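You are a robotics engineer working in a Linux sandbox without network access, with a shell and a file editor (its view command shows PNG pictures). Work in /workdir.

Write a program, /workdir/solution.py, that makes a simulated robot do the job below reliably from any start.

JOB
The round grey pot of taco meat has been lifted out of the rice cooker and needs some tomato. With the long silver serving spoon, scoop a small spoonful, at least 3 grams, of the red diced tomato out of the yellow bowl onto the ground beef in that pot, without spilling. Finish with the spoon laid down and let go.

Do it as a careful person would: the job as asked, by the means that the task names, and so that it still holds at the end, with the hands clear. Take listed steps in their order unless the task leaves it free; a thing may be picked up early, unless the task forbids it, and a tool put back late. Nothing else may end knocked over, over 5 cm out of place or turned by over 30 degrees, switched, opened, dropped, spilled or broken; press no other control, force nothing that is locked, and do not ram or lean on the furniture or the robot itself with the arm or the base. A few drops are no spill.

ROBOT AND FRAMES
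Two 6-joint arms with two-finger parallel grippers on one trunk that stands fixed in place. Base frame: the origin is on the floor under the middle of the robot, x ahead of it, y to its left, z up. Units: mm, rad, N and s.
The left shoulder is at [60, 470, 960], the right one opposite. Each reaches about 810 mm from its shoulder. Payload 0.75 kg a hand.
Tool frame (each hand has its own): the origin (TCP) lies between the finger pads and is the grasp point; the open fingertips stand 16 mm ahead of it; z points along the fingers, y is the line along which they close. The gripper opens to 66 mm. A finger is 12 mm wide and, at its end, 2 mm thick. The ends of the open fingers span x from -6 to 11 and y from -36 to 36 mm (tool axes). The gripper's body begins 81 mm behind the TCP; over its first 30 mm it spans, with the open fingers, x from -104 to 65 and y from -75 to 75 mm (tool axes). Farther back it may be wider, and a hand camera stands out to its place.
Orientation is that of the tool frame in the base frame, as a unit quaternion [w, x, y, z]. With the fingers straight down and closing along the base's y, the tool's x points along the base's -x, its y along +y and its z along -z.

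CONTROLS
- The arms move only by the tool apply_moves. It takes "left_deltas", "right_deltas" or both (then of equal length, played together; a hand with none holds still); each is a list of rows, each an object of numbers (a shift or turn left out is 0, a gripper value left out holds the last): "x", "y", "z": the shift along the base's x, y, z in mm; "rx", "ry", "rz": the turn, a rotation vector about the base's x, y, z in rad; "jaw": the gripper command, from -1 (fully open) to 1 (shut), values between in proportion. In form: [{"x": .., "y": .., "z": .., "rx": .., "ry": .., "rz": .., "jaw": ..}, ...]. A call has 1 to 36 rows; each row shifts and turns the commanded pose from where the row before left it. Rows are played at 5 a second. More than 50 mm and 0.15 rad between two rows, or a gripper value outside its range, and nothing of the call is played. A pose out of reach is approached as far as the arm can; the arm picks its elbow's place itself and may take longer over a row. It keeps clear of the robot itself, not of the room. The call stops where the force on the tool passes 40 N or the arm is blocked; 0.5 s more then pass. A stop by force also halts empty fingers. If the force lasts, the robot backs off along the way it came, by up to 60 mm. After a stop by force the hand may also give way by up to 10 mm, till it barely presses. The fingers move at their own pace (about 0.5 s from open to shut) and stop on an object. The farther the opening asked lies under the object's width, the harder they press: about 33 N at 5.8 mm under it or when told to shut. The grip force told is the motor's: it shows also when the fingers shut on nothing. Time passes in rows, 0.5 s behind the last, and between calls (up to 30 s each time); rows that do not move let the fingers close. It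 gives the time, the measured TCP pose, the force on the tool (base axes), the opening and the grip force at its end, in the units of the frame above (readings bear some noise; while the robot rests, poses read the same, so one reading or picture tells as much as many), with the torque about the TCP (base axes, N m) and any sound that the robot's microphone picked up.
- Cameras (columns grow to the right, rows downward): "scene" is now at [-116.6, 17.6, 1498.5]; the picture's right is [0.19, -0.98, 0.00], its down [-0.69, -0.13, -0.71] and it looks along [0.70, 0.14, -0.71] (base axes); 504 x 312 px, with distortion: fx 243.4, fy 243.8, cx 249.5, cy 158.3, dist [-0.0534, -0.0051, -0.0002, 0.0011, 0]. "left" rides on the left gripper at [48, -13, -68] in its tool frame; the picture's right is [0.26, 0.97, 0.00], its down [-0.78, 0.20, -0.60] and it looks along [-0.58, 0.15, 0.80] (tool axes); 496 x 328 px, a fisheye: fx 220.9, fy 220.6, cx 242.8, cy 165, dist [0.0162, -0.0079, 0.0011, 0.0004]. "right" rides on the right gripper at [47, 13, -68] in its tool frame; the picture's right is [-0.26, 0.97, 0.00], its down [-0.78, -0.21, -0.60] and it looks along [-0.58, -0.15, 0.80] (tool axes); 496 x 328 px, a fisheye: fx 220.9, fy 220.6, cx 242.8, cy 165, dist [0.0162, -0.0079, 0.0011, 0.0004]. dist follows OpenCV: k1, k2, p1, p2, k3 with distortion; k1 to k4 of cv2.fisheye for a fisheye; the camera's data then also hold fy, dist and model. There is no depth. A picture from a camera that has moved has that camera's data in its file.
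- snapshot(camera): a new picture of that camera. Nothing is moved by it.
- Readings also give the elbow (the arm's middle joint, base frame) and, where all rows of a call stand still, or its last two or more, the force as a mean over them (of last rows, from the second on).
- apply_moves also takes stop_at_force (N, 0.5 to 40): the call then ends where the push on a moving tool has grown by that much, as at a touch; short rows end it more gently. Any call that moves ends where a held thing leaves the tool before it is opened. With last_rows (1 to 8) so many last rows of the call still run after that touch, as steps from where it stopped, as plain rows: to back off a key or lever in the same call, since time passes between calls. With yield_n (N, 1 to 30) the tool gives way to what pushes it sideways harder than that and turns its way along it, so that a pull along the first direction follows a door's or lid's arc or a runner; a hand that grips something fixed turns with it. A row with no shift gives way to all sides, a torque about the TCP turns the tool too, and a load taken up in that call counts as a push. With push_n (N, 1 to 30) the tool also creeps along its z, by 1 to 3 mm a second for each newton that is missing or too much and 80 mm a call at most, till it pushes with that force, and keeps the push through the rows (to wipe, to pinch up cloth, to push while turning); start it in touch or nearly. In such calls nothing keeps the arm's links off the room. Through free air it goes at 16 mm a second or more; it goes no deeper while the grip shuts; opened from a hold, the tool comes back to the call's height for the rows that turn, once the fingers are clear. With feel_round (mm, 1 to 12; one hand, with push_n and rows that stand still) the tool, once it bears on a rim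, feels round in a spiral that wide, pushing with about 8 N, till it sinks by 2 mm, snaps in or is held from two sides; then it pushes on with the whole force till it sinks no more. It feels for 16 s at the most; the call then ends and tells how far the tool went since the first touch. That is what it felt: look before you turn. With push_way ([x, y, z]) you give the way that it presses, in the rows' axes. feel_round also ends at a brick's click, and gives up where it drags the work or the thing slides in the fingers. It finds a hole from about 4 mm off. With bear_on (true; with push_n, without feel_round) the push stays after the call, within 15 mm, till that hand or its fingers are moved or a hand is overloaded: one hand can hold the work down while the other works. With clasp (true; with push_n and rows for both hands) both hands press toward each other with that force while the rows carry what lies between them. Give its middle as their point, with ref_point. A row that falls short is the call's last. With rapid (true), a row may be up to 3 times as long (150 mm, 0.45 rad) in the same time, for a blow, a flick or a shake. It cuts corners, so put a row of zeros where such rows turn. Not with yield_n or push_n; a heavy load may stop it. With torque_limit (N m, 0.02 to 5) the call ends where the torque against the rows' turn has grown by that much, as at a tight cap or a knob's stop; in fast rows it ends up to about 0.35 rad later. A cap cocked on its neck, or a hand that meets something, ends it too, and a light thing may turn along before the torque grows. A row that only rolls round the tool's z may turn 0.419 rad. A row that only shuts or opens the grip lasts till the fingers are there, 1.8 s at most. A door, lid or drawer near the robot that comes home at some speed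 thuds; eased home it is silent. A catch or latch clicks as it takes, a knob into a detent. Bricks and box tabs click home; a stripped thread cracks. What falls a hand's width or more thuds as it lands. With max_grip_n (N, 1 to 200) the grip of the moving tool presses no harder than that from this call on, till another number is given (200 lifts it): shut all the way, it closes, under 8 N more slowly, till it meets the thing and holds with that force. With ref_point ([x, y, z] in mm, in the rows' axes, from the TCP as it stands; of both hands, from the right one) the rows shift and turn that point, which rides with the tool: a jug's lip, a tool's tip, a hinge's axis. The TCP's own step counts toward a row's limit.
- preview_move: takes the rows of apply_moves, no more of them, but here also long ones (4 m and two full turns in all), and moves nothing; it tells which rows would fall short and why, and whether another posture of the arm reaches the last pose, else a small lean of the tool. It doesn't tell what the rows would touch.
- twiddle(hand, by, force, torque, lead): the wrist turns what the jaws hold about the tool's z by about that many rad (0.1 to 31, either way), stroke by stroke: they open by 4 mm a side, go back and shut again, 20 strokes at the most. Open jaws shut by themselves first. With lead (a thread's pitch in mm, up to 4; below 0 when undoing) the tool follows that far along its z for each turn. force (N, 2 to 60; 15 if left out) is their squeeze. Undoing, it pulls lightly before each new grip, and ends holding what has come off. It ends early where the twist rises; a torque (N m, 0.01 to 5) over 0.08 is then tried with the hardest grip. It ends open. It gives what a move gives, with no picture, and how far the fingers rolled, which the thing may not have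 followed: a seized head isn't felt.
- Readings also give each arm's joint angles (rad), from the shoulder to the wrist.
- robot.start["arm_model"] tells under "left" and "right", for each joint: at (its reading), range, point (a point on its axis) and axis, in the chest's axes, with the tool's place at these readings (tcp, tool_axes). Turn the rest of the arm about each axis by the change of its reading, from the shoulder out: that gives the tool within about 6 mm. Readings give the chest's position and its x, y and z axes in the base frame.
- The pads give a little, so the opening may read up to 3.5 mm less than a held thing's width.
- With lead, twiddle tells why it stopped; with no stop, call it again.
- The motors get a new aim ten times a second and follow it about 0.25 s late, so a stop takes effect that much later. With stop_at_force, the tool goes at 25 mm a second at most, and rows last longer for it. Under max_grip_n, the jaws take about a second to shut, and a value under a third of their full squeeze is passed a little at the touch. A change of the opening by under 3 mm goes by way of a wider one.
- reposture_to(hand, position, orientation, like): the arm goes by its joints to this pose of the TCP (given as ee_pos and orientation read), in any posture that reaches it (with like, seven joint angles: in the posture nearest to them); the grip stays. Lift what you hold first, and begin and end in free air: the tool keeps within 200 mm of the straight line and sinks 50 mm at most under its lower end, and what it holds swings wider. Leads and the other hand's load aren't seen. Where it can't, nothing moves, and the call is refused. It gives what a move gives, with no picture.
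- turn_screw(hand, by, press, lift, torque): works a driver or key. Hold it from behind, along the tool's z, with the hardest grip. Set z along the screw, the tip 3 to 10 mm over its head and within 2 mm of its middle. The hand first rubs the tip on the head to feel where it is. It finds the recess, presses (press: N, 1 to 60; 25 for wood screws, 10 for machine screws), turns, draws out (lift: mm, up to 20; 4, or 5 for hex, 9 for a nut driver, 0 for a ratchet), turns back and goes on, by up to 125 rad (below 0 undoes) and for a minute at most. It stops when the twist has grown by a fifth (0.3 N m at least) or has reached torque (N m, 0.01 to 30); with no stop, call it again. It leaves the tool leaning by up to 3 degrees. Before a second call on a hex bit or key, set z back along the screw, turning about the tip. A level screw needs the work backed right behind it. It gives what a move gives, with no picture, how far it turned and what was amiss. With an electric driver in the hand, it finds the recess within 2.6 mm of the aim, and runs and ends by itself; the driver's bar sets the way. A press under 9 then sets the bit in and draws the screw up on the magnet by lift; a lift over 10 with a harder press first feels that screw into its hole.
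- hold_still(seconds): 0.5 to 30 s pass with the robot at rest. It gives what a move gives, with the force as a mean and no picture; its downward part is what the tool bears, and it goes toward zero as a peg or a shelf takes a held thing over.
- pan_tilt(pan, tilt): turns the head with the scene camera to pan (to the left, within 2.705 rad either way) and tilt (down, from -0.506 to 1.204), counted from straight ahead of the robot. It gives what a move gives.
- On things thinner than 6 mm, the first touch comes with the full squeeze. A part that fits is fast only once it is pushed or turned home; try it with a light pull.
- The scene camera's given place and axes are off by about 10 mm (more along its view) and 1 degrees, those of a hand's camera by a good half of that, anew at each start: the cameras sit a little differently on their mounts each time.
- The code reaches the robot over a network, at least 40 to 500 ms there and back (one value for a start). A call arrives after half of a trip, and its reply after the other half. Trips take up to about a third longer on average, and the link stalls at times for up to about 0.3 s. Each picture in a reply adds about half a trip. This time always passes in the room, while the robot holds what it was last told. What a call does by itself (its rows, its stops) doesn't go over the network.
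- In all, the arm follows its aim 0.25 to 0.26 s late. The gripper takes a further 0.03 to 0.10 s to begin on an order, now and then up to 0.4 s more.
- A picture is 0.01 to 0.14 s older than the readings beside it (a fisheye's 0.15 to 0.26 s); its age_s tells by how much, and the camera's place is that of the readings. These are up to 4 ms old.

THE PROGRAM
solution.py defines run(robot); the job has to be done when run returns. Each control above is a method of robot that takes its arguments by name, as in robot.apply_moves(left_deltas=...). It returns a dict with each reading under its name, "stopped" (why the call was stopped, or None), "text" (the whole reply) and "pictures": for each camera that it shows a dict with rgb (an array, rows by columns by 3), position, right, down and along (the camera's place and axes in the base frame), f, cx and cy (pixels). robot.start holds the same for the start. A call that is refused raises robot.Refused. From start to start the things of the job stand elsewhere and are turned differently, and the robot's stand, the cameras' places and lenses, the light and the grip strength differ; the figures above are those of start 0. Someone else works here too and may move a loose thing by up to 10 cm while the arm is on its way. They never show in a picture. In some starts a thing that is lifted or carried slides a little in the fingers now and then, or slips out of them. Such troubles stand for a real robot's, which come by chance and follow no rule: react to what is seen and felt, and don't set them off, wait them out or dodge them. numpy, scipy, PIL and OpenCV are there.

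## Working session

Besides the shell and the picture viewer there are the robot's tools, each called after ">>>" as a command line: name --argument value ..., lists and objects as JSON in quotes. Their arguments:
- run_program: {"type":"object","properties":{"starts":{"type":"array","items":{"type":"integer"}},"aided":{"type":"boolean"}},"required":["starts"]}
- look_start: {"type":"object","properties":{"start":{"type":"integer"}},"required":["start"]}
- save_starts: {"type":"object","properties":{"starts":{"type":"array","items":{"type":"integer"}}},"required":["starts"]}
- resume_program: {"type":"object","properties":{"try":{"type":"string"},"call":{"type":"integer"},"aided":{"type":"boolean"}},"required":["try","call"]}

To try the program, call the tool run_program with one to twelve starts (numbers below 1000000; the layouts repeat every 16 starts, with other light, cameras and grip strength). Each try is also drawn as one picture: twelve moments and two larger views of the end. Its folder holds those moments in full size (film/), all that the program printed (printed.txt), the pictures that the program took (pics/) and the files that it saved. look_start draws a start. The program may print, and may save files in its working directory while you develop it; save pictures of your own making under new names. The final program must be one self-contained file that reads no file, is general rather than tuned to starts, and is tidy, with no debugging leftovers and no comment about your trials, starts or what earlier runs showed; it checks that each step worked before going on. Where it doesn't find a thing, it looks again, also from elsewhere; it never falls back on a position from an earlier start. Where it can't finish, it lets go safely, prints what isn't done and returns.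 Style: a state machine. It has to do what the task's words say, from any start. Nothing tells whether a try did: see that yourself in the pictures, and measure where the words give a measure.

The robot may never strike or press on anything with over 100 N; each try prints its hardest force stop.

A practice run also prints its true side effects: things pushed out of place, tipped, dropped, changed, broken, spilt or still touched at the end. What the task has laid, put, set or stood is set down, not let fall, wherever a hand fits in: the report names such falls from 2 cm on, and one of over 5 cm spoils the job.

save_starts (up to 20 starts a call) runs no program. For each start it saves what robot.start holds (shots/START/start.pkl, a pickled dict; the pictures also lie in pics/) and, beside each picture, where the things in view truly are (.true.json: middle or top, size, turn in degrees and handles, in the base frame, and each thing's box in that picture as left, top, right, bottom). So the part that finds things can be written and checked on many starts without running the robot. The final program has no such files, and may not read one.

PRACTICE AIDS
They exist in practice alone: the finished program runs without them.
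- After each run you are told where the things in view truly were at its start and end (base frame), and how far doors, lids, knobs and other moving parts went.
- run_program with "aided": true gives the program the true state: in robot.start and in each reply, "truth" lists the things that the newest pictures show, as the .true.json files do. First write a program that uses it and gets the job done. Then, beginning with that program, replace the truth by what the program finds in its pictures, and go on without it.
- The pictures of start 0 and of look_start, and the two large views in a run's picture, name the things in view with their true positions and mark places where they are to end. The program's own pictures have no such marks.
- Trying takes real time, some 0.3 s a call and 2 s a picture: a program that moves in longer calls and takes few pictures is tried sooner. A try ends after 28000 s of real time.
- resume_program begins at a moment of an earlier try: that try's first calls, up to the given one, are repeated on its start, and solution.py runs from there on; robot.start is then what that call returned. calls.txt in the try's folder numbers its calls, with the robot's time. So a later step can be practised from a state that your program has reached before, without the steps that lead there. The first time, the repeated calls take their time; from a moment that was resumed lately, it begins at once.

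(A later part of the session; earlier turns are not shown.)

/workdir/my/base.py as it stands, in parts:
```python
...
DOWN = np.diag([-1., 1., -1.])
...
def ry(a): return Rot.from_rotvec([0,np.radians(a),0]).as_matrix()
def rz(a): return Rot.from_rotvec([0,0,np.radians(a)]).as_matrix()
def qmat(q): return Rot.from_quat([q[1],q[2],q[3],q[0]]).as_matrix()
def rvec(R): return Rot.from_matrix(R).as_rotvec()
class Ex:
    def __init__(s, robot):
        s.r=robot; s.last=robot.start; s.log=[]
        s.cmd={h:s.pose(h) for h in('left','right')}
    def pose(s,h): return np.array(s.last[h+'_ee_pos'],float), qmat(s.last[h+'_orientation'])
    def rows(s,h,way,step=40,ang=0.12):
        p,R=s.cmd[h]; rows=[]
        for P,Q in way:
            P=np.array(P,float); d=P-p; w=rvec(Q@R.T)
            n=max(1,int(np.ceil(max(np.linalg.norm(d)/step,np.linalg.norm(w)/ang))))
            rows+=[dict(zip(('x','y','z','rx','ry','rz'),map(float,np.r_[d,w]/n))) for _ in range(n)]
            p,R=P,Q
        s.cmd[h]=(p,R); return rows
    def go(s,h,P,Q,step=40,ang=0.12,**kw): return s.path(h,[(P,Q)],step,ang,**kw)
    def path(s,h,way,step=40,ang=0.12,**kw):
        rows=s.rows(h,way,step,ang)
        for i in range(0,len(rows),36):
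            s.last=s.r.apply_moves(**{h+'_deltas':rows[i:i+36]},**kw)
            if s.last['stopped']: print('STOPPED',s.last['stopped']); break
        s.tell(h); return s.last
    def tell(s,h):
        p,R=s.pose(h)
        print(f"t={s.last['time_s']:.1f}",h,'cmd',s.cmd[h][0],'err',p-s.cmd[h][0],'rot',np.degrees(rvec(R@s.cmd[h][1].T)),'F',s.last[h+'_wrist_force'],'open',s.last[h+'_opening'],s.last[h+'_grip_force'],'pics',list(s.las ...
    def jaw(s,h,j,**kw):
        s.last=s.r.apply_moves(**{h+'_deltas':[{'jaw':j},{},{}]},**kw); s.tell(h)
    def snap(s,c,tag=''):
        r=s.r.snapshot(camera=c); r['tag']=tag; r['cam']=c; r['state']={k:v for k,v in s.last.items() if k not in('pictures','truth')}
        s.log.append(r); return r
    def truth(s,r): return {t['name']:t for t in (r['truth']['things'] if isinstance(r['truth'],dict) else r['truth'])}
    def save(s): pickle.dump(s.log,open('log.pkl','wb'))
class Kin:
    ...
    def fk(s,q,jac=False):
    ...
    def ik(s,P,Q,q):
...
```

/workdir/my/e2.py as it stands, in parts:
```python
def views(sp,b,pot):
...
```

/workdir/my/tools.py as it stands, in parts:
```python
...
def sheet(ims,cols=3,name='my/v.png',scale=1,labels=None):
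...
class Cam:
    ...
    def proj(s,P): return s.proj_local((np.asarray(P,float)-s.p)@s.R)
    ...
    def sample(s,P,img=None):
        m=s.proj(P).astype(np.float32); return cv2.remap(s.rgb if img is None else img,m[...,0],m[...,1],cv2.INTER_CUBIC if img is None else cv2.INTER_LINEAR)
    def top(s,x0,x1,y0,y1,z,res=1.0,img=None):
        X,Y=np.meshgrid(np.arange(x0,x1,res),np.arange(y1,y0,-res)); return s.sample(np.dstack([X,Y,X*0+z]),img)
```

```bash
cd /workdir && cat > my/fitk.py <<'EOF'
from tools import *
from scipy.optimize import least_squares
for s in (0,1,4):
    d=f'/workdir/runs/004_start{s}'; L=pickle.load(open(d+'/log.pkl','rb')); cams=pickle.load(open(d+'/cams.pkl','rb'))
    k=Kin(pickle.load(open(f'/workdir/shots/{s}/start.pkl','rb')),'right')
    D=[]
    for r,c in zip(L,cams):
        st=r['state']; T=qmat(st['right_orientation']); p=np.array(st['right_ee_pos'])
        D.append((T.T@(c.p0-p),rvec(T.T@c.R0)))
    mp=np.mean([x[0] for x in D],0); mR=Rot.from_rotvec(np.mean([x[1] for x in D],0)).as_matrix()
    print('mount',np.round(mp,2).tolist(),np.round(mR.T,4).tolist(),np.std([x[0] for x in D],0))
    Q=[]
    for r,c in zip(L,cams):
        T=c.R0@mR.T; p=c.p0-T@mp; Q.append(k.ik(p,T,r['state']['right_joint angles'])[0])
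    def model(x,i,mode):
        q=Q[i].copy(); p,R,J=k.fk(q,True); st=L[i]['state']
        q[k.live]+=x[:6]/57.3
        if mode>=1: q[k.live]+=x[15:21]/57.3*J[2]/300
        if mode>=2:
            tau=J[:3].T@np.array(st['right_wrist_force'])/1000+J[3:].T@np.array(st['right_moment'])/200
            q[k.live]+=x[21:27]/57.3*tau
        p,R=k.fk(q); p=p+x[6:9]
        return p+R@(mp+x[9:12]),R@Rot.from_rotvec(x[12:15]/57.3).as_matrix()@mR
    for mode in (0,1,2):
        def res(x):
            o=[]
            for i,c in enumerate(cams):
                p,R=model(x,i,mode); o.append(np.r_[p-c.p,np.degrees(rvec(R@c.R.T))*4])
            return np.r_[np.ravel(o),x[:6]/3,x[6:9]/40,x[9:12]/8,x[12:15]/1,x[15:]/2]
        r=least_squares(res,np.zeros(27)); e=r.fun[:6*len(cams)].reshape(-1,6)/[1,1,1,4,4,4]
        with np.printoptions(precision=2): print(s,mode,'rms',e.std(0),'dq',r.x[:6],'base',r.x[6:9],'mount',r.x[9:15],'\n     g',r.x[15:21],'tau',r.x[21:])
EOF
python3 my/fitk.py
```

```text
mount [46.87, 11.62, -68.05] [[-0.2556, 0.9668, -0.0], [-0.7757, -0.2051, -0.5969], [-0.5771, -0.1525, 0.8023]] [0.7 0.5 0.4]
0 0 rms [2.72 1.63 2.34 0.1  0.08 0.17] dq [ 1.3  -0.49  0.04 -2.68  0.77 -0.28] base [  5.81  -1.96 -10.95] mount [ -1.35   2.05 -10.26  -0.5    0.04  -0.06] 
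     g [0. 0. 0. 0. 0. 0.] tau [0. 0. 0. 0. 0. 0.]
0 1 rms [2.49 1.66 1.96 0.17 0.19 0.11] dq [ 1.54  0.56 -2.96 -2.75  0.75 -0.04] base [  5.31  -5.43 -10.46] mount [ -2.29   2.76 -10.05  -0.43   0.21  -0.05] 
     g [ 0.    0.46 -2.53  0.93  0.98  0.  ] tau [0. 0. 0. 0. 0. 0.]
0 2 rms [2.32 1.53 1.85 0.18 0.2  0.16] dq [ 1.45  0.94 -3.31 -2.73  0.77 -0.1 ] base [ 4.53 -5.55 -9.56] mount [-2.51  2.71 -9.41 -0.43  0.19 -0.05] 
     g [ 0.    0.63 -2.77  0.82  1.03  0.  ] tau [ 0.16  0.03  0.01  0.05 -0.01  1.01]
mount [48.16, 11.91, -68.41] [[-0.257, 0.9664, 0.0004], [-0.7765, -0.2063, -0.5954], [-0.5753, -0.1534, 0.8034]] [0.5 0.7 0.4]
1 0 rms [0.76 0.58 1.   0.06 0.1  0.08] dq [-1.51  0.21 -0.51  2.94  0.35  1.38] base [-7.28  1.4   1.04] mount [-2.25 -4.55  3.47  0.42 -0.34  0.21] 
     g [0. 0. 0. 0. 0. 0.] tau [0. 0. 0. 0. 0. 0.]
1 1 rms [0.71 0.59 0.87 0.06 0.08 0.08] dq [-1.57 -0.04  0.28  2.91  0.41  1.33] base [-7.26  2.27 -0.13] mount [-2.   -4.72  2.67  0.38 -0.27  0.2 ] 
     g [-0.   -0.12  0.76  0.37  0.16 -0.  ] tau [0. 0. 0. 0. 0. 0.]
1 2 rms [0.68 0.58 0.84 0.06 0.08 0.08] dq [-1.58 -0.16  0.45  2.9   0.4   1.32] base [-6.98  2.63 -0.32] mount [-1.91 -4.78  2.51  0.37 -0.28  0.2 ] 
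     g [ 0.   -0.17  0.86  0.36  0.13 -0.  ] tau [-0.05  0.01  0.   -0.03 -0.01 -0.2 ]
mount [47.41, 13.98, -67.87] [[-0.256, 0.9667, -0.0006], [-0.7758, -0.2058, -0.5965], [-0.5767, -0.1523, 0.8026]] [1.1 0.3 0.5]
4 0 rms [1.18 0.52 0.98 0.08 0.08 0.06] dq [ 0.44  0.34 -0.23 -2.93  1.01 -1.67] base [2.59 4.99 2.08] mount [ 4.39  1.87  1.83 -0.46  0.19 -0.19] 
     g [0. 0. 0. 0. 0. 0.] tau [0. 0. 0. 0. 0. 0.]
4 1 rms [1.03 0.57 0.9  0.08 0.07 0.06] dq [ 0.33 -0.28  0.99 -2.93  1.03 -1.77] base [3.11 6.57 0.88] mount [ 4.74  1.57  1.03 -0.49  0.19 -0.2 ] 
     g [ 0.   -0.28  1.02 -0.02 -0.    0.  ] tau [0. 0. 0. 0. 0. 0.]
4 2 rms [0.96 0.53 0.79 0.07 0.07 0.06] dq [ 0.29 -0.49  1.27 -2.95  1.07 -1.8 ] base [3.16 7.13 0.41] mount [ 4.92  1.49  0.83 -0.52  0.19 -0.2 ] 
     g [-0.   -0.37  1.3   0.   -0.15  0.  ] tau [-0.05  0.02 -0.03  0.01  0.03 -0.31]
```

```bash
cd /workdir && sed -i 's/o.append(np.r_\[p-c.p,/o.append(np.r_[p-(c.p+x[27]\/100*(c.p-[400,-200,900])),/; s/np.zeros(27)/np.zeros(28)/; s/x\[15:\]\/2\]/x[15:27]\/2]/' my/fitk.py && python3 my/fitk.py
```

```text
mount [46.87, 11.62, -68.05] [[-0.2556, 0.9668, -0.0], [-0.7757, -0.2051, -0.5969], [-0.5771, -0.1525, 0.8023]] [0.7 0.5 0.4]
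0 0 rms [0.19 0.15 0.31 0.06 0.05 0.05] dq [ 1.3  -0.04  0.04 -2.69  0.29 -0.31] base [ 8.84 -2.68 -1.34] mount [  3.19   3.93 -11.25  -0.52   0.01  -0.07] 
     g [0. 0. 0. 0. 0. 0.] tau [0.   0.   0.   0.   0.   0.   4.14]
0 1 rms [0.19 0.15 0.3  0.05 0.04 0.05] dq [ 1.31  0.12 -0.19 -2.7   0.3  -0.3 ] base [ 8.64 -2.88 -1.43] mount [  3.1    3.98 -11.36  -0.52   0.03  -0.07] 
     g [-0.    0.07 -0.17  0.11  0.33 -0.  ] tau [0.   0.   0.   0.   0.   0.   4.14]
0 2 rms [0.2  0.15 0.28 0.05 0.04 0.05] dq [ 1.29  0.1  -0.16 -2.7   0.31 -0.31] base [ 8.6  -2.77 -1.44] mount [  3.12   3.97 -11.35  -0.52   0.03  -0.07] 
     g [-0.    0.06 -0.13  0.1   0.32 -0.  ] tau [ 0.    0.   -0.    0.01  0.01 -0.02  4.14]
mount [48.16, 11.91, -68.41] [[-0.257, 0.9664, 0.0004], [-0.7765, -0.2063, -0.5954], [-0.5753, -0.1534, 0.8034]] [0.5 0.7 0.4]
1 0 rms [0.22 0.23 0.38 0.06 0.1  0.08] dq [-1.53 -0.18 -0.16  2.94  0.41  1.36] base [-5.91  2.99 -2.3 ] mount [-3.58 -5.29  3.22  0.41 -0.35  0.21] 
     g [0. 0. 0. 0. 0. 0.] tau [ 0.    0.    0.    0.    0.    0.   -1.38]
1 1 rms [0.24 0.22 0.37 0.06 0.06 0.07] dq [-1.52 -0.31 -0.2   2.89  0.43  1.38] base [-5.9   3.11 -3.4 ] mount [-3.64 -5.33  2.5   0.4  -0.26  0.21] 
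     g [-0.   -0.07 -0.03  0.5   0.5  -0.  ] tau [ 0.    0.    0.    0.    0.    0.   -1.41]
1 2 rms [0.24 0.23 0.35 0.06 0.06 0.07] dq [-1.53 -0.32 -0.16  2.89  0.43  1.38] base [-5.89  3.18 -3.39] mount [-3.6  -5.35  2.48  0.4  -0.26  0.21] 
     g [-0.   -0.07  0.    0.48  0.48 -0.  ] tau [-0.    0.01  0.    0.   -0.   -0.03 -1.4 ]
mount [47.41, 13.98, -67.87] [[-0.256, 0.9667, -0.0006], [-0.7758, -0.2058, -0.5965], [-0.5767, -0.1523, 0.8026]] [1.1 0.3 0.5]
4 0 rms [0.19 0.18 0.39 0.08 0.06 0.04] dq [ 0.43  0.06 -0.06 -2.93  1.14 -1.67] base [ 1.92  6.37 -1.44] mount [ 2.62  1.13  2.19 -0.46  0.2  -0.19] 
     g [0. 0. 0. 0. 0. 0.] tau [ 0.    0.    0.    0.    0.    0.   -1.64]
4 1 rms [0.18 0.2  0.38 0.08 0.05 0.05] dq [ 0.44  0.15 -0.29 -2.96  1.15 -1.65] base [ 1.74  6.17 -1.8 ] mount [ 2.51  1.16  1.99 -0.47  0.24 -0.19] 
     g [-0.    0.05 -0.18  0.22  0.35  0.  ] tau [ 0.    0.    0.    0.    0.    0.   -1.67]
4 2 rms [0.21 0.18 0.3  0.07 0.05 0.05] dq [ 0.41  0.05 -0.12 -2.97  1.17 -1.67] base [ 1.76  6.53 -1.9 ] mount [ 2.67  1.1   1.91 -0.48  0.23 -0.19] 
     g [-0.   -0.   -0.    0.24  0.27  0.  ] tau [-0.    0.02 -0.01 -0.04  0.01 -0.12 -1.62]
```

```bash
cd /workdir && cat > my/geo.py <<'EOF'
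from tools import *
def load(s):
    cams=pickle.load(open(f'/workdir/runs/004_start{s}/cams.pkl','rb')); k={0:4.14,1:-1.4,4:-1.64}[s]
    for c in cams: c.p=c.p+k/100*(c.p-[400,-200,900])
    return cams
def grid(im,x0,y1,res,step=10):
    im=im.copy()
    for x in range(int(np.ceil(x0/step))*step,int(x0+im.shape[1]*res),step):
        for y in range(int(y1//step)*step,int(y1-im.shape[0]*res),-step):
            u,v=int(round((x-x0)/res)),int(round((y1-y)/res)); cv2.circle(im,(u,v),2 if (x%50==0 and y%50==0) else 1,(255,0,255),-1)
        if x%50==0: cv2.putText(im,str(x),(u-10,im.shape[0]-3),0,0.4,(255,255,255),1)
    return im
EOF
python3 -c "
import sys; sys.path.insert(0,'my')
from geo import *
cams=load(0); res=0.28
ims=[grid(cams[i].top(290,700,-190,-100,z,res),290,-100,res) for i,z in ((2,906),(1,912),(3,916),(4,916))]
sheet(ims,1)
"
```

```text
(no output)
```

View /workdir/my/v.png

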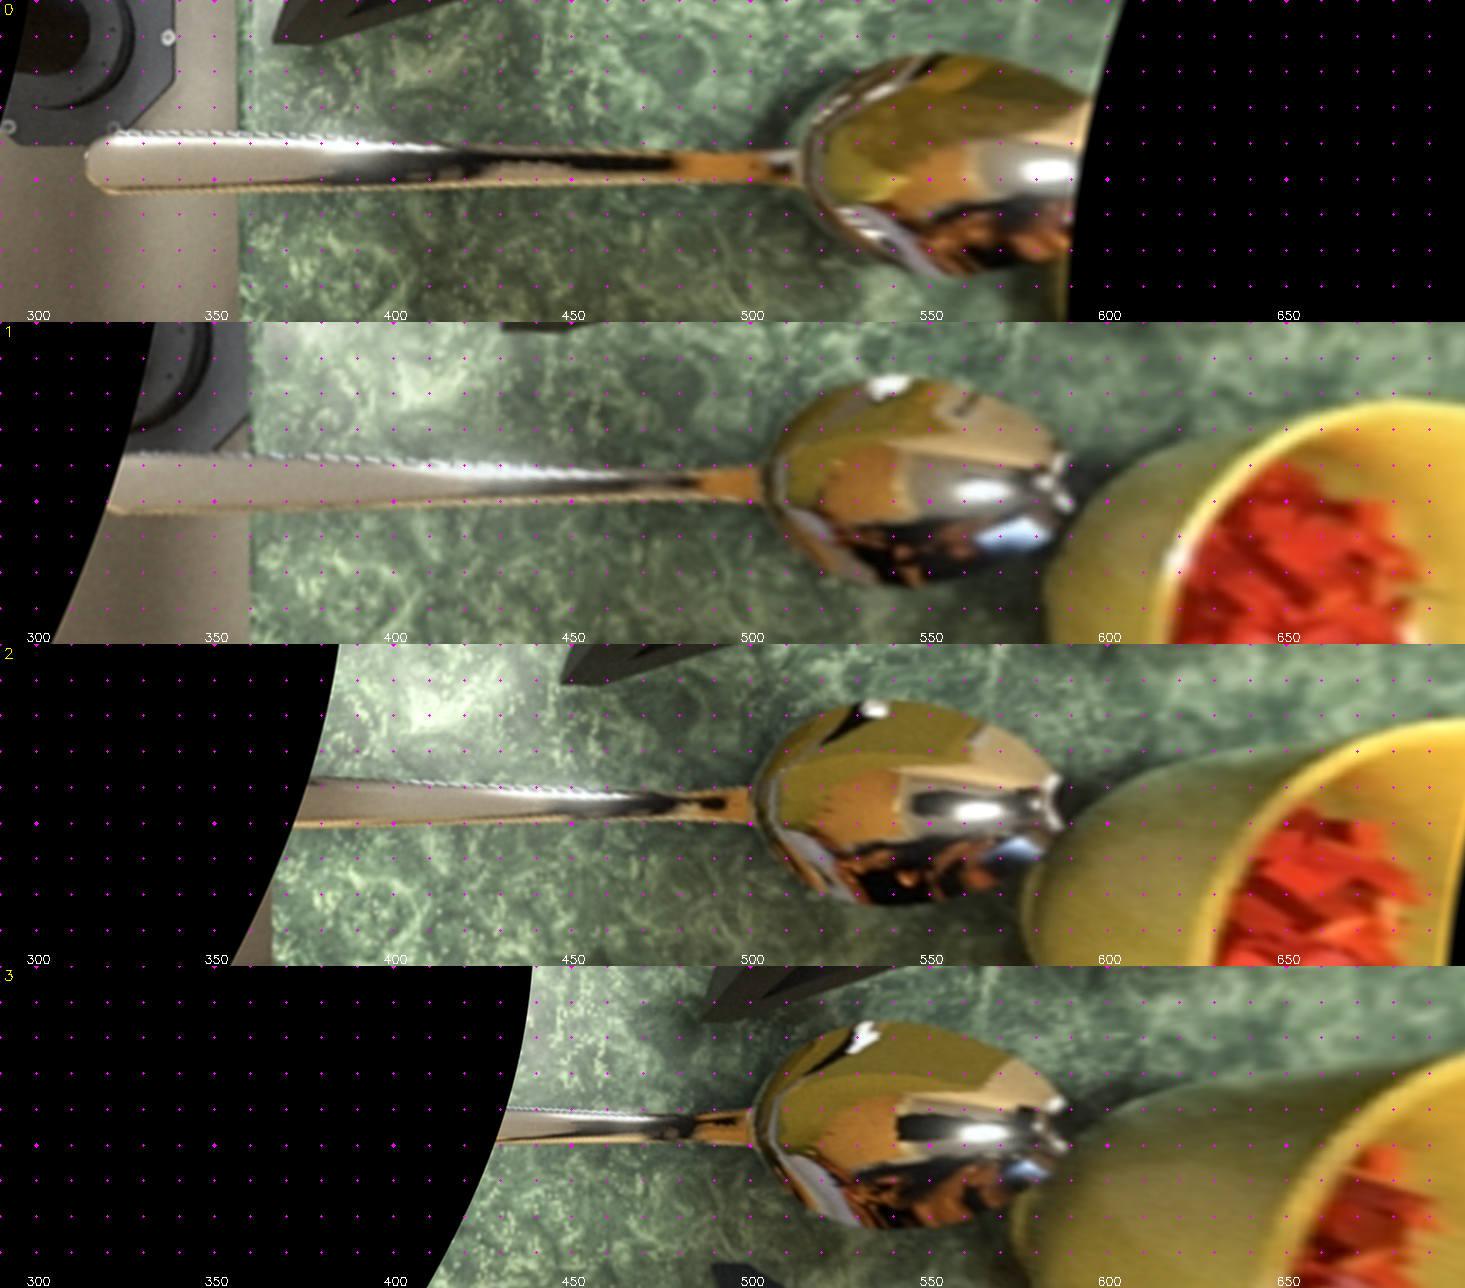

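```bash
cd /workdir && python3 -c "
import sys; sys.path.insert(0,'my')
from geo import *
cams=load(0); res=0.2
def side(c,y=-145):
    X,Z=np.meshgrid(np.arange(300,600,res),np.arange(935,888,-res)); return grid(c.sample(np.dstack([X,X*0+y,Z])),300,935,res)
idx=(10,11,12,13,14,16)
for i in idx: print(i,cams[i].p)
sheet([side(cams[i]) for i in idx],1,labels=idx)
"
```

```text
10 [ 500.9 -326.5  994. ]
11 [ 489.5 -280.   977.5]
12 [ 431.7 -279.4  966.3]
13 [ 350.7 -279.6  969.2]
14 [ 408.3 -369.1  978.6]
16 [ 429.9 -376.9  956.4]
```

View /workdir/my/v.png

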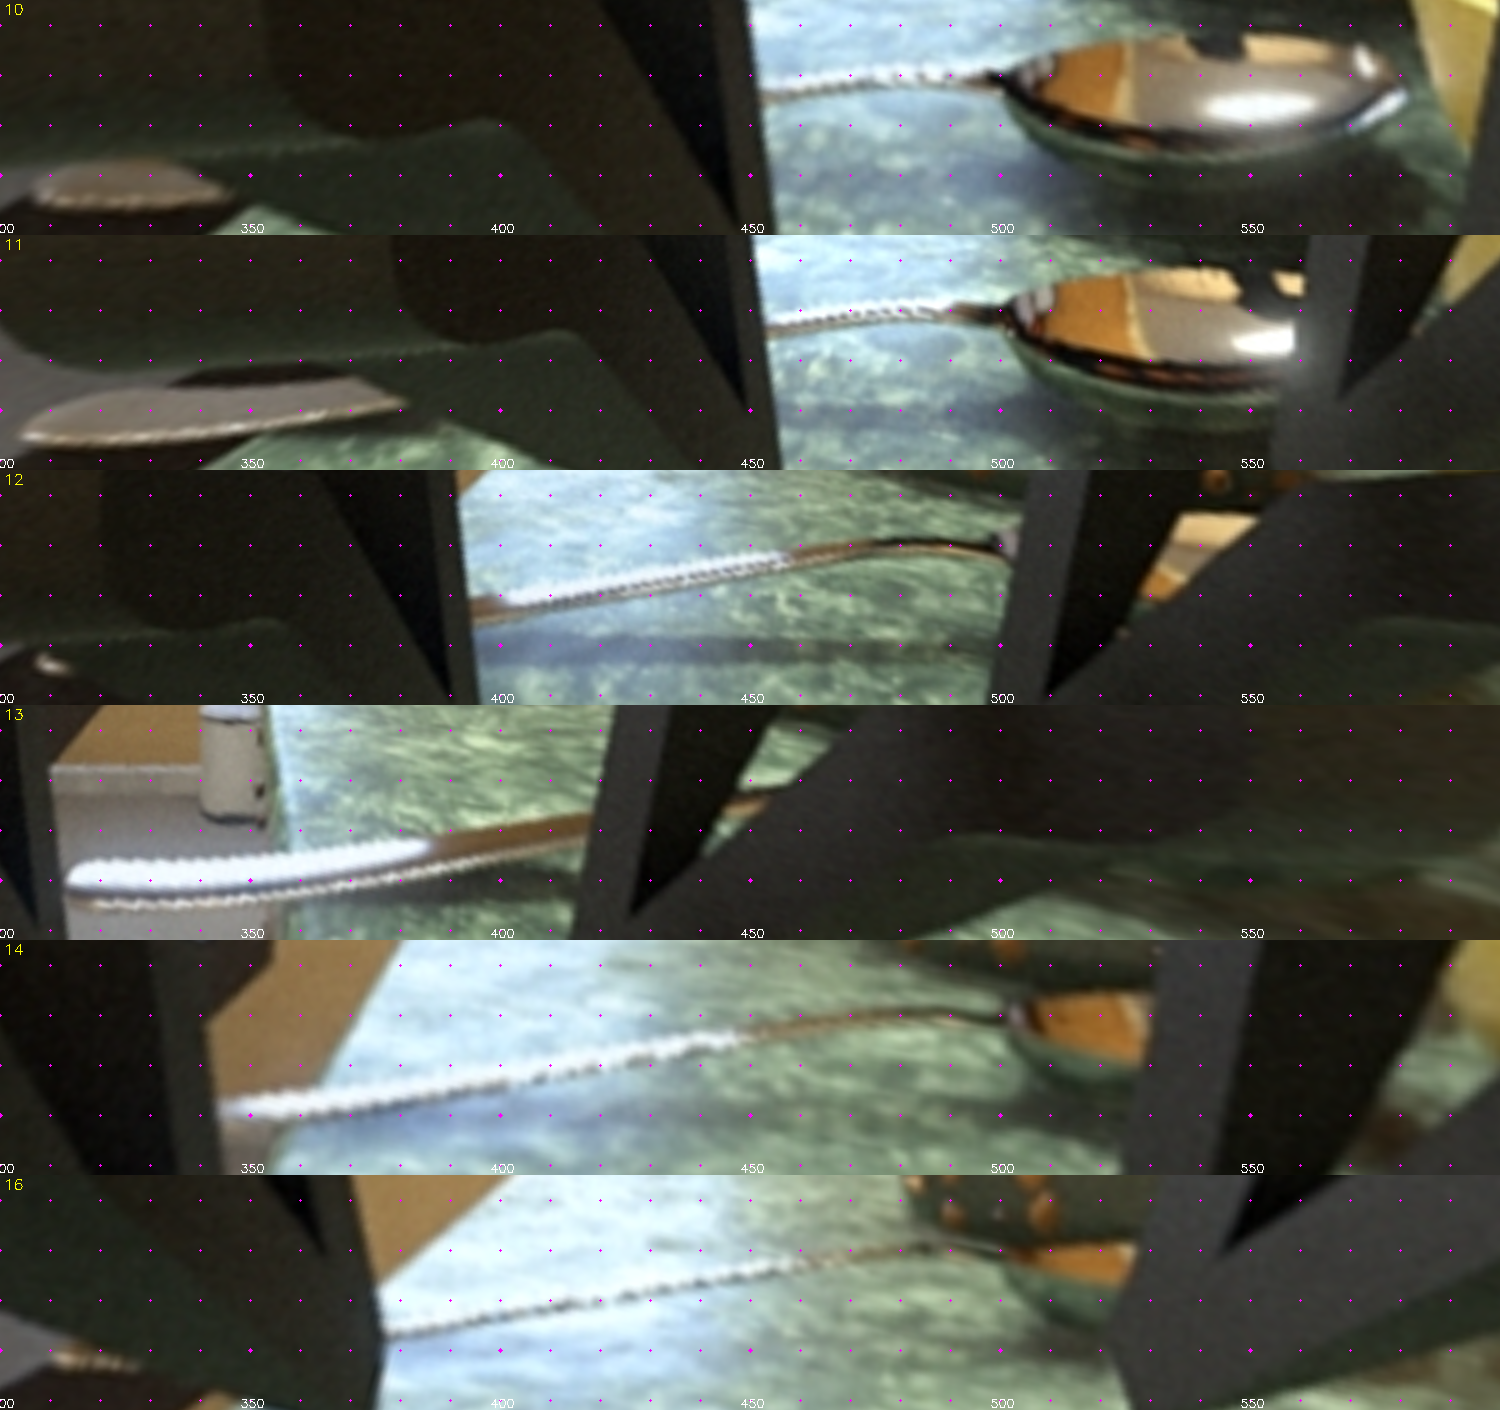

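```bash
cd /workdir && python3 -c "
import sys; sys.path.insert(0,'my')
from geo import *
cams=load(0); res=0.3
ims=[grid(cams[i].top(555,700,-255,-110,z,res),555,-110,res) for i,z in ((6,951),(7,951),(8,951),(6,925),(7,925),(8,925))]
B=np.array([628,-182.5,0])
def side(c):
    d=B-c.p; d[2]=0; d/=np.linalg.norm(d); n=np.array([d[1],-d[0],0])
    X,Z=np.meshgrid(np.arange(-72,72,res),np.arange(990,870,-res)); return grid(c.sample(B+X[...,None]*n+Z[...,None]*[0,0,1]),-72,990,res)
ims+=[side(cams[i]) for i in (17,21,22)]
print([cams[i].p for i in (6,7,8,17,21,22)])
sheet(ims,3)
"
```

```text
[array([ 498.6, -191.1, 1065.2]), array([ 523.1, -194. , 1041.6]), array([ 509.4, -286.1, 1084.4]), array([ 532.1, -385.5,  980.4]), array([ 301. , -130. ,  983.9]), array([ 293.4, -129.3,  954.2])]
```

View /workdir/my/v.png

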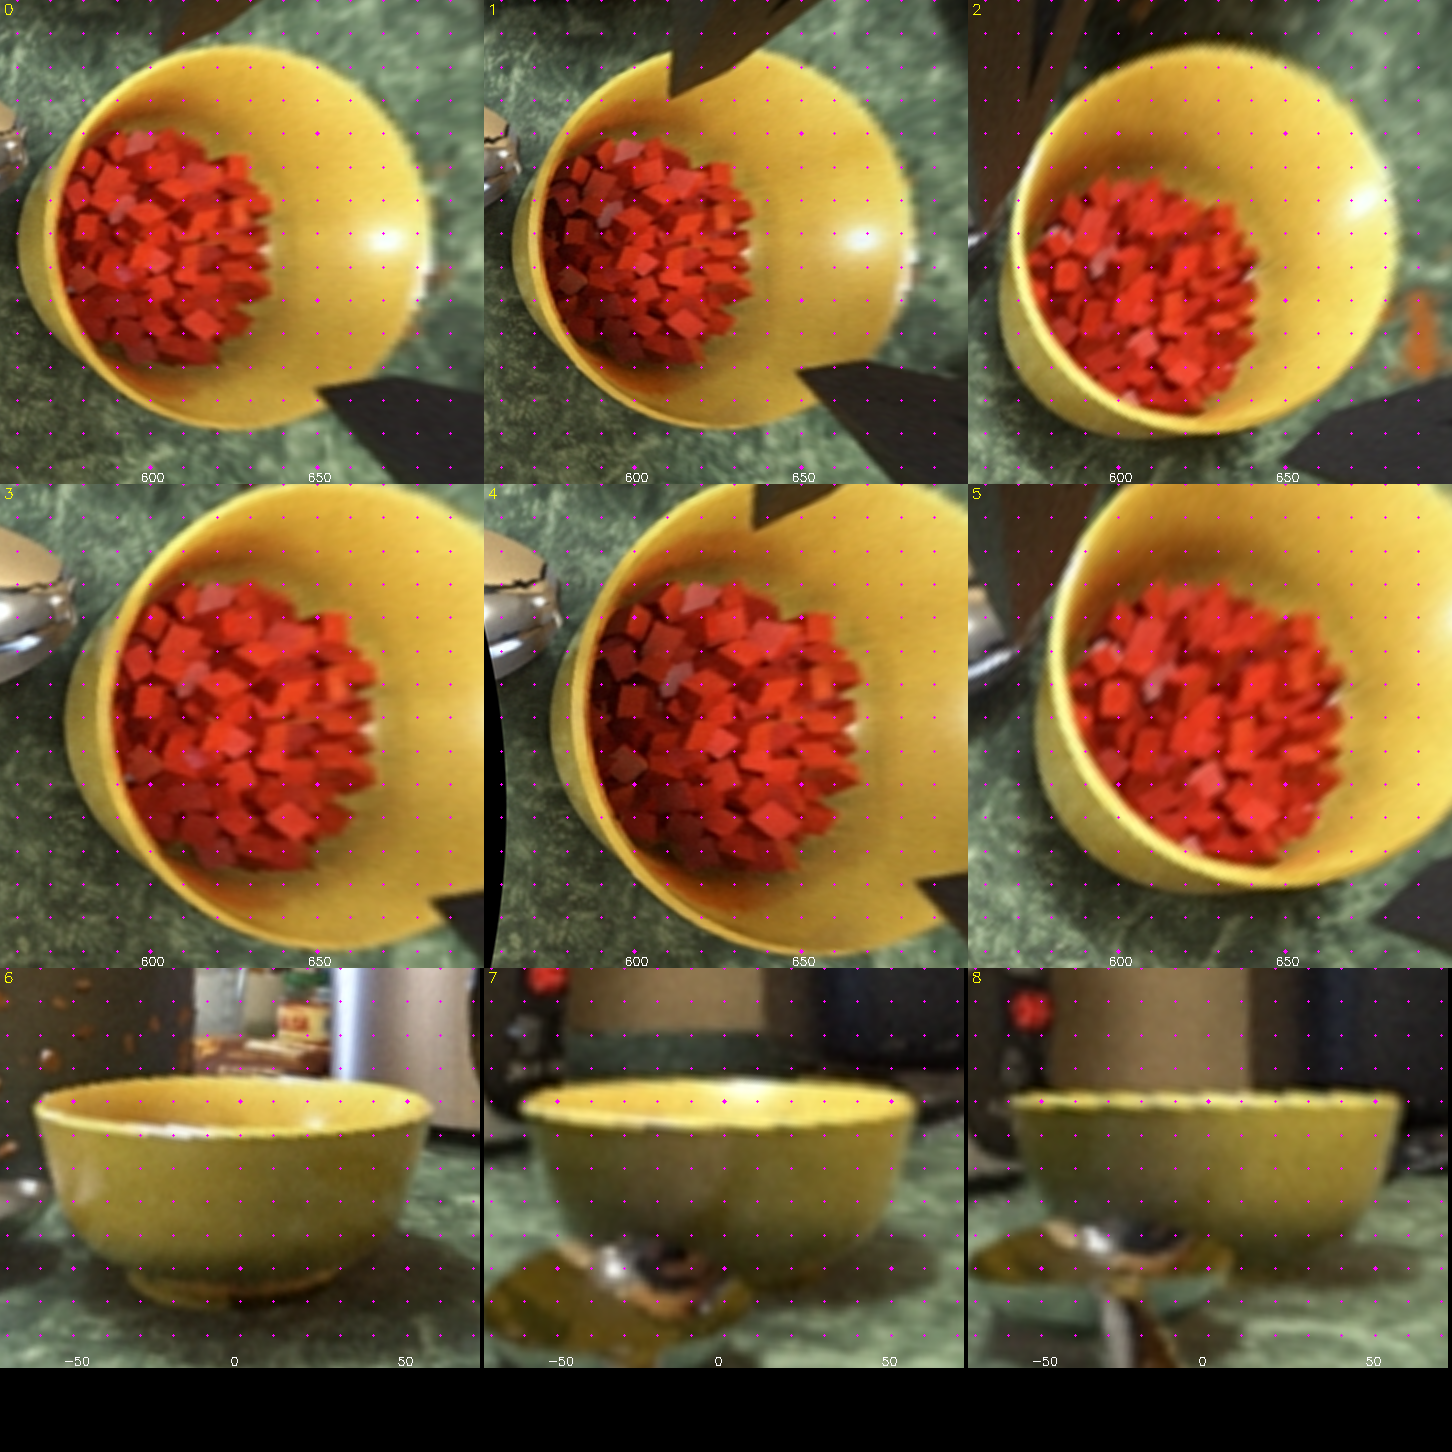

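```bash
cd /workdir && sed -i 's/^        print(f"t=/        if s.verbose: print(f"t=/; s/^class Ex:/class Ex:\n    verbose=False/' my/base.py && cat > my/e3.py <<'EOF'
def run(robot):
    e=Ex(robot); k=Kin(robot.start,'right')
    e.go('left',[330,120,1130],rz(-105)@ry(-50)@DOWN)
    e.go('right',[330,-130,1080],DOWN); e.snap('left')
    e.jaw('right',0.62); e.snap('left'); e.snap('right')
    e.go('right',[330,-130,1080],rz(90)@DOWN); e.snap('left'); e.snap('scene')
    e.go('right',[330,-130,1080],rz(179)@DOWN); e.snap('left'); e.snap('scene'); print(e.last['right_joint angles'])
    e.go('right',[330,-50,1130],rz(90)@ry(-85)@rz(179)@DOWN); e.snap('left'); e.snap('right'); print(e.last['right_joint angles'])
    e.save()
EOF
cat my/base.py my/e3.py > solution.py
```

```text
(no output)
```

>>> run_program --starts '[0]' --aided true

```text
start 0: the program ran to its end; ended at 20 s after 15 calls; force stops 0; side effects: none; picture: runs/005_start0/film.png
truly, at the start (base frame, mm): serving spoon middle [440.0, -143.0, 910.0], turned 0.0 degrees; tomato bowl middle [620.0, -180.0, 926.0], turned -90.0 degrees; inner pot middle [596.0, 17.0, 962.0], turned 12.0 degrees
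truly, at the end (base frame, mm): serving spoon middle [440.0, -143.0, 910.0], turned 0.0 degrees; tomato bowl middle [620.0, -180.0, 926.0], turned -90.0 degrees; inner pot middle [596.0, 17.0, 962.0], turned 12.0 degrees; linen drawer middle [546.0, -16.0, 742.0], slid to 0.0 (shut 0.0, open 340.0)
truly, parts that move: linen drawer slides from 0 (shut) to 340 (open) mm: 0 at the start, 0 to 0 on the way, 0 at the end
[0.899, 0.286, 0.0, 1.121, 0.002, 1.765, -2.222]
[0.885, -0.087, 0.0, 1.742, 0.257, 0.737, -3.054]
```

```bash
cd /workdir && python3 -c "
import sys; sys.path.insert(0,'my')
from geo import *
L=pickle.load(open('runs/005_start0/log.pkl','rb'))
ims=[]
for r in L:
    if r['cam']!='left': continue
    c=Cam(r['pictures']['left']); p=np.array(r['state']['right_ee_pos']); res=0.6
    X,Z=np.meshgrid(np.arange(-150,150,res),np.arange(240,-100,-res)); ims.append(grid((255*(c.sample(p+np.dstack([X,X*0,Z]))/255)**0.6).astype(np.uint8),-150,240,res,50))
for r in L[-1:]: ims.append((255*(r['pictures']['right']['rgb']/255)**0.6).astype(np.uint8))
sheet(ims,3)
"
```

```text
(no output)
```

View /workdir/my/v.png

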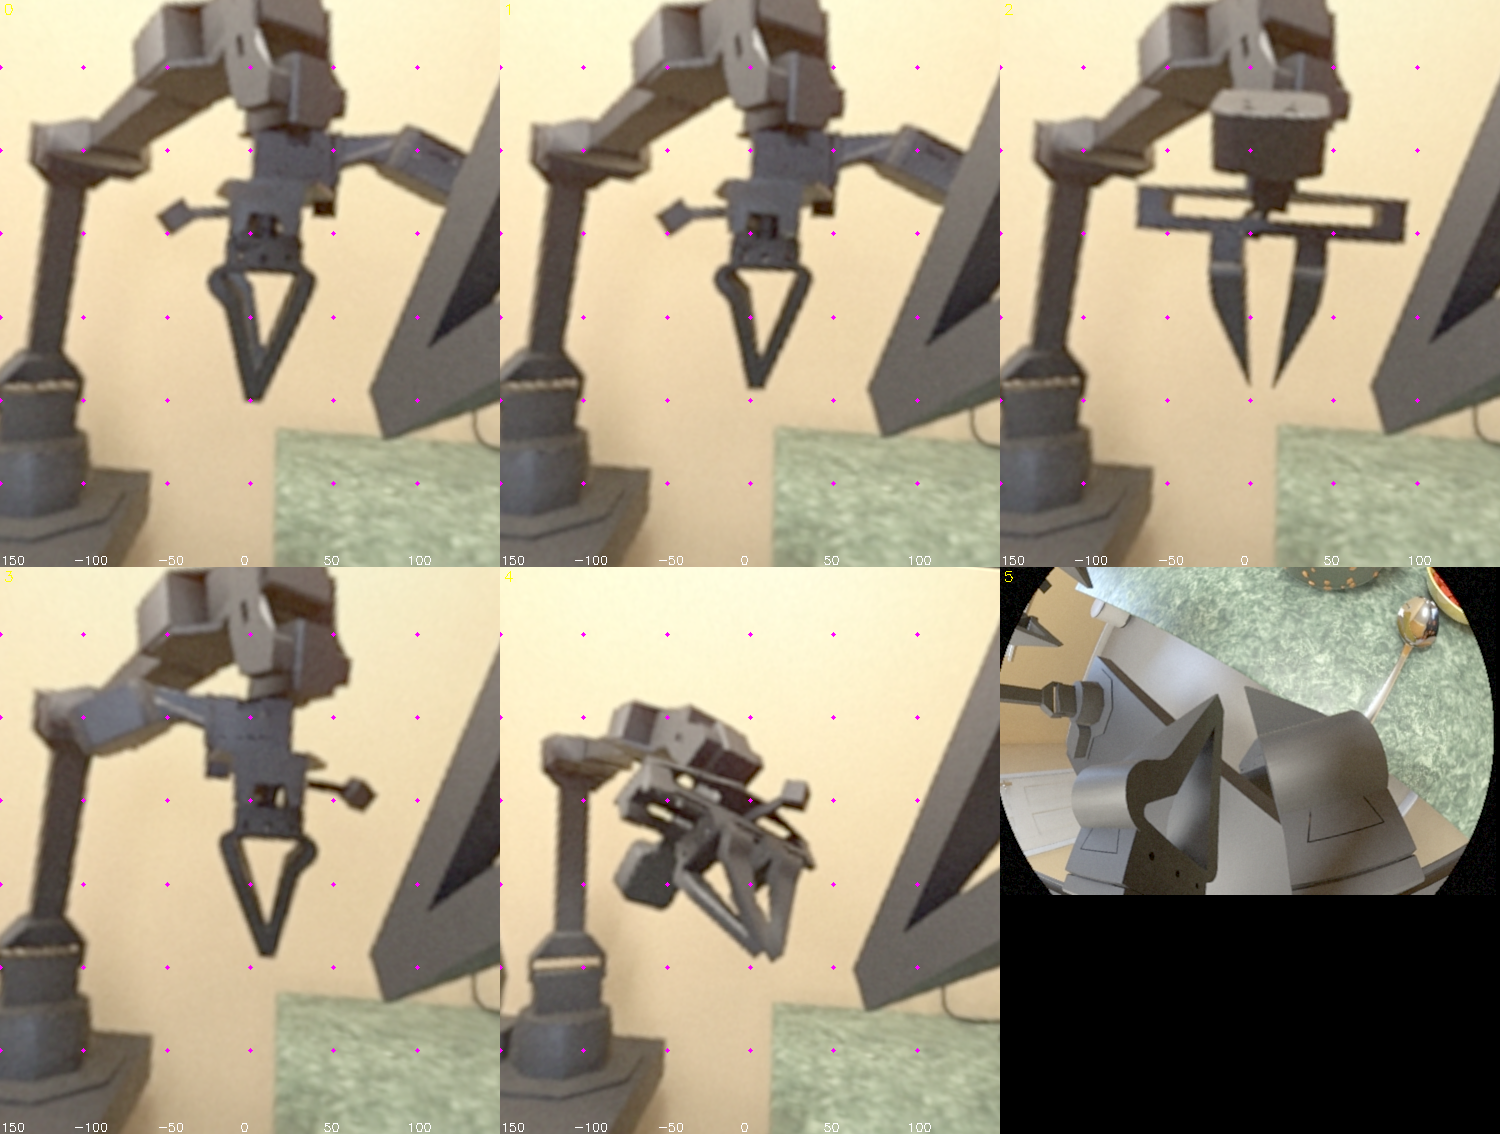

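```bash
cd /workdir && cat > my/fr.py <<'EOF'
from tools import *
exec(open('/workdir/my/e2.py').read())
for s,sp,b,pot in ((0,[440,-143,910],[620,-180,926],[596,17,962]),(1,[340,-143,910],[520,-180,926],[501,8,962]),(4,[440,-193,910],[620,-230,926],[612,31,962])):
    d=f'/workdir/runs/004_start{s}'; L=pickle.load(open(d+'/log.pkl','rb')); S=pickle.load(open(f'/workdir/shots/{s}/start.pkl','rb'))
    k=Kin(S,'right'); V=views(*map(np.array,(sp,b,pot)))
    if s==4: V.pop(19)
    A=[];B=[];E=[];TAU=[];N=[];W=[]
    for r,(P,Q,_) in zip(L,V):
        st=r['state']; T=qmat(st['right_orientation']); p=np.array(st['right_ee_pos']); c=Cam(r['pictures']['right'])
        A.append(np.hstack([T,np.eye(3)])); B.append(c.p-p); W.append(np.degrees(rvec(T.T@c.R)))
        q=k.ik(p,T,st['right_joint angles'])[0]; qc=k.ik(P,Q,q)[0]; J=k.fk(q,True)[2]
        N.append((q-st['right_joint angles'])[k.live]*1000)
        E.append((q-qc)[k.live]); TAU.append(J[:3].T@np.array(st['right_wrist_force'])/1000+J[3:].T@np.array(st['right_moment'])/200)
    x=np.linalg.lstsq(np.vstack(A),np.concatenate(B),rcond=None)[0]; 
    with np.printoptions(precision=2):
        print(s,x,(np.vstack(A)@x-np.concatenate(B)).reshape(-1,3).std(0),'rot sd',np.std(W,0),'q noise',np.mean(N,0),np.std(N,0))
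        print('  start mount',qmat(S['right_orientation']).T@(S['pictures']['right']['position']-S['right_ee_pos']))
        E=np.array(E);TAU=np.array(TAU)
        for j in range(6):
            f=np.polyfit(E[:,j],TAU[:,j],1); print('  j',j,'k',f,'res mrad',round(1000*np.std(TAU[:,j]-np.polyval(f,E[:,j]))/f[0],1),'range',np.percentile(E[:,j]*1000,[0,20,80,100]))
EOF
python3 my/fr.py
```

```text
0 [ 47.46  12.51 -68.03   1.35  -0.35   0.05] [0.16 0.16 0.16] rot sd [0.05 0.06 0.05] q noise [-0.14  0.02 -0.45 -0.5   0.32  0.29] [0.77 1.05 1.63 0.93 1.62 1.01]
  start mount [ 46.08  12.48 -67.9 ]
  j 0 k [13.98  0.32] res mrad 58.3 range [-13.22  -8.66  -0.29   3.27]
  j 1 k [-25.14   0.82] res mrad -63.2 range [-18.26  -4.22  26.22  41.55]
  j 2 k [52.29 -0.61] res mrad 80.2 range [-19.72  -4.39  26.52  49.6 ]
  j 3 k [ 3.51 -0.01] res mrad 75.2 range [-6.57 -2.02 13.64 21.38]
  j 4 k [ 7.61 -0.17] res mrad 433.4 range [-26.5  -12.64  23.52  29.72]
  j 5 k [3.32 0.03] res mrad 14.7 range [-18.52  -8.72   3.82   7.86]
1 [ 47.54  12.6  -67.85  -0.15  -1.34   0.28] [0.19 0.18 0.16] rot sd [0.08 0.06 0.06] q noise [ 0.19  0.11  0.01  0.22 -0.08  0.12] [0.89 0.98 1.44 1.22 1.11 1.4 ]
  start mount [ 48.09  11.55 -68.01]
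  j 0 k [ 2.57 -0.08] res mrad 278.3 range [-17.36 -10.98   0.82   5.01]
  j 1 k [32.   -0.03] res mrad 39.5 range [-21.72 -15.2   21.37  29.5 ]
  j 2 k [87.88 -0.77] res mrad 38.1 range [-17.33  -8.34  14.33  23.99]
  j 3 k [-1.16 -0.1 ] res mrad -282.4 range [-17.19  -1.63  14.6   24.76]
  j 4 k [16.16 -0.46] res mrad 141.5 range [-11.97  -7.4   33.19  41.56]
  j 5 k [ 0.93 -0.  ] res mrad 48.1 range [-26.21 -10.79   1.52   9.51]
4 [ 47.51  12.59 -67.77  -1.15   1.42   0.36] [0.19 0.19 0.17] rot sd [0.07 0.06 0.04] q noise [-0.31  0.25  0.47  0.17 -0.23 -0.41] [0.79 0.84 1.32 1.2  1.36 1.55]
  start mount [ 48.32  14.09 -68.1 ]
  j 0 k [19.21  0.03] res mrad 44.6 range [-12.58  -9.04  -0.14   2.49]
  j 1 k [2.79 0.53] res mrad 609.6 range [-19.12  -8.14  29.98  40.76]
  j 2 k [128.53  -0.84] res mrad 31.1 range [-18.79  -6.05  15.22  42.95]
  j 3 k [-10.73  -0.01] res mrad -30.3 range [-5.02 -0.3  14.62 20.57]
  j 4 k [-27.94   0.07] res mrad -103.6 range [-20.93  -8.4   24.    29.4 ]
  j 5 k [2.19 0.01] res mrad 24.3 range [-18.93  -8.18  -0.44   4.66]
```

```bash
cd /workdir && cat > my/t1.py <<'EOF'
from tools import *
mR=np.array([[-0.2560, 0.9667, -0.0], [-0.7759, -0.2056, -0.5964], [-0.5765, -0.1527, 0.8027]]).T
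M={0:([46.87,11.62,-68.05],[3.19,3.93,-11.25,-0.52,0.01,-0.07]),1:([48.16,11.91,-68.41],[-3.58,-5.29,3.22,0.41,-0.35,0.21]),4:([47.41,13.98,-67.87],[2.62,1.13,2.19,-0.46,0.2,-0.19])}
ims=[]
for s,(mp,x) in M.items():
    c=pickle.load(open(f'/workdir/runs/004_start{s}/cams.pkl','rb'))[4]
    c.p=np.array(mp)+x[:3]; c.R=Rot.from_rotvec(np.radians(x[3:])).as_matrix()@mR
    im=cv2.resize((255*(c.rgb/255)**0.6).astype(np.uint8),None,fx=3,fy=3,interpolation=cv2.INTER_CUBIC)
    for y in (-33,33):
        for X in (-6,0,6):
            u=c.proj([X,y,16])*3+1; cv2.circle(im,(int(u[0]),int(u[1])),2,(255,0,0),-1)
    ims.append(im[240:540,380:1120])
sheet(ims,2)
EOF
python3 my/t1.py
```

```text
(no output)
```

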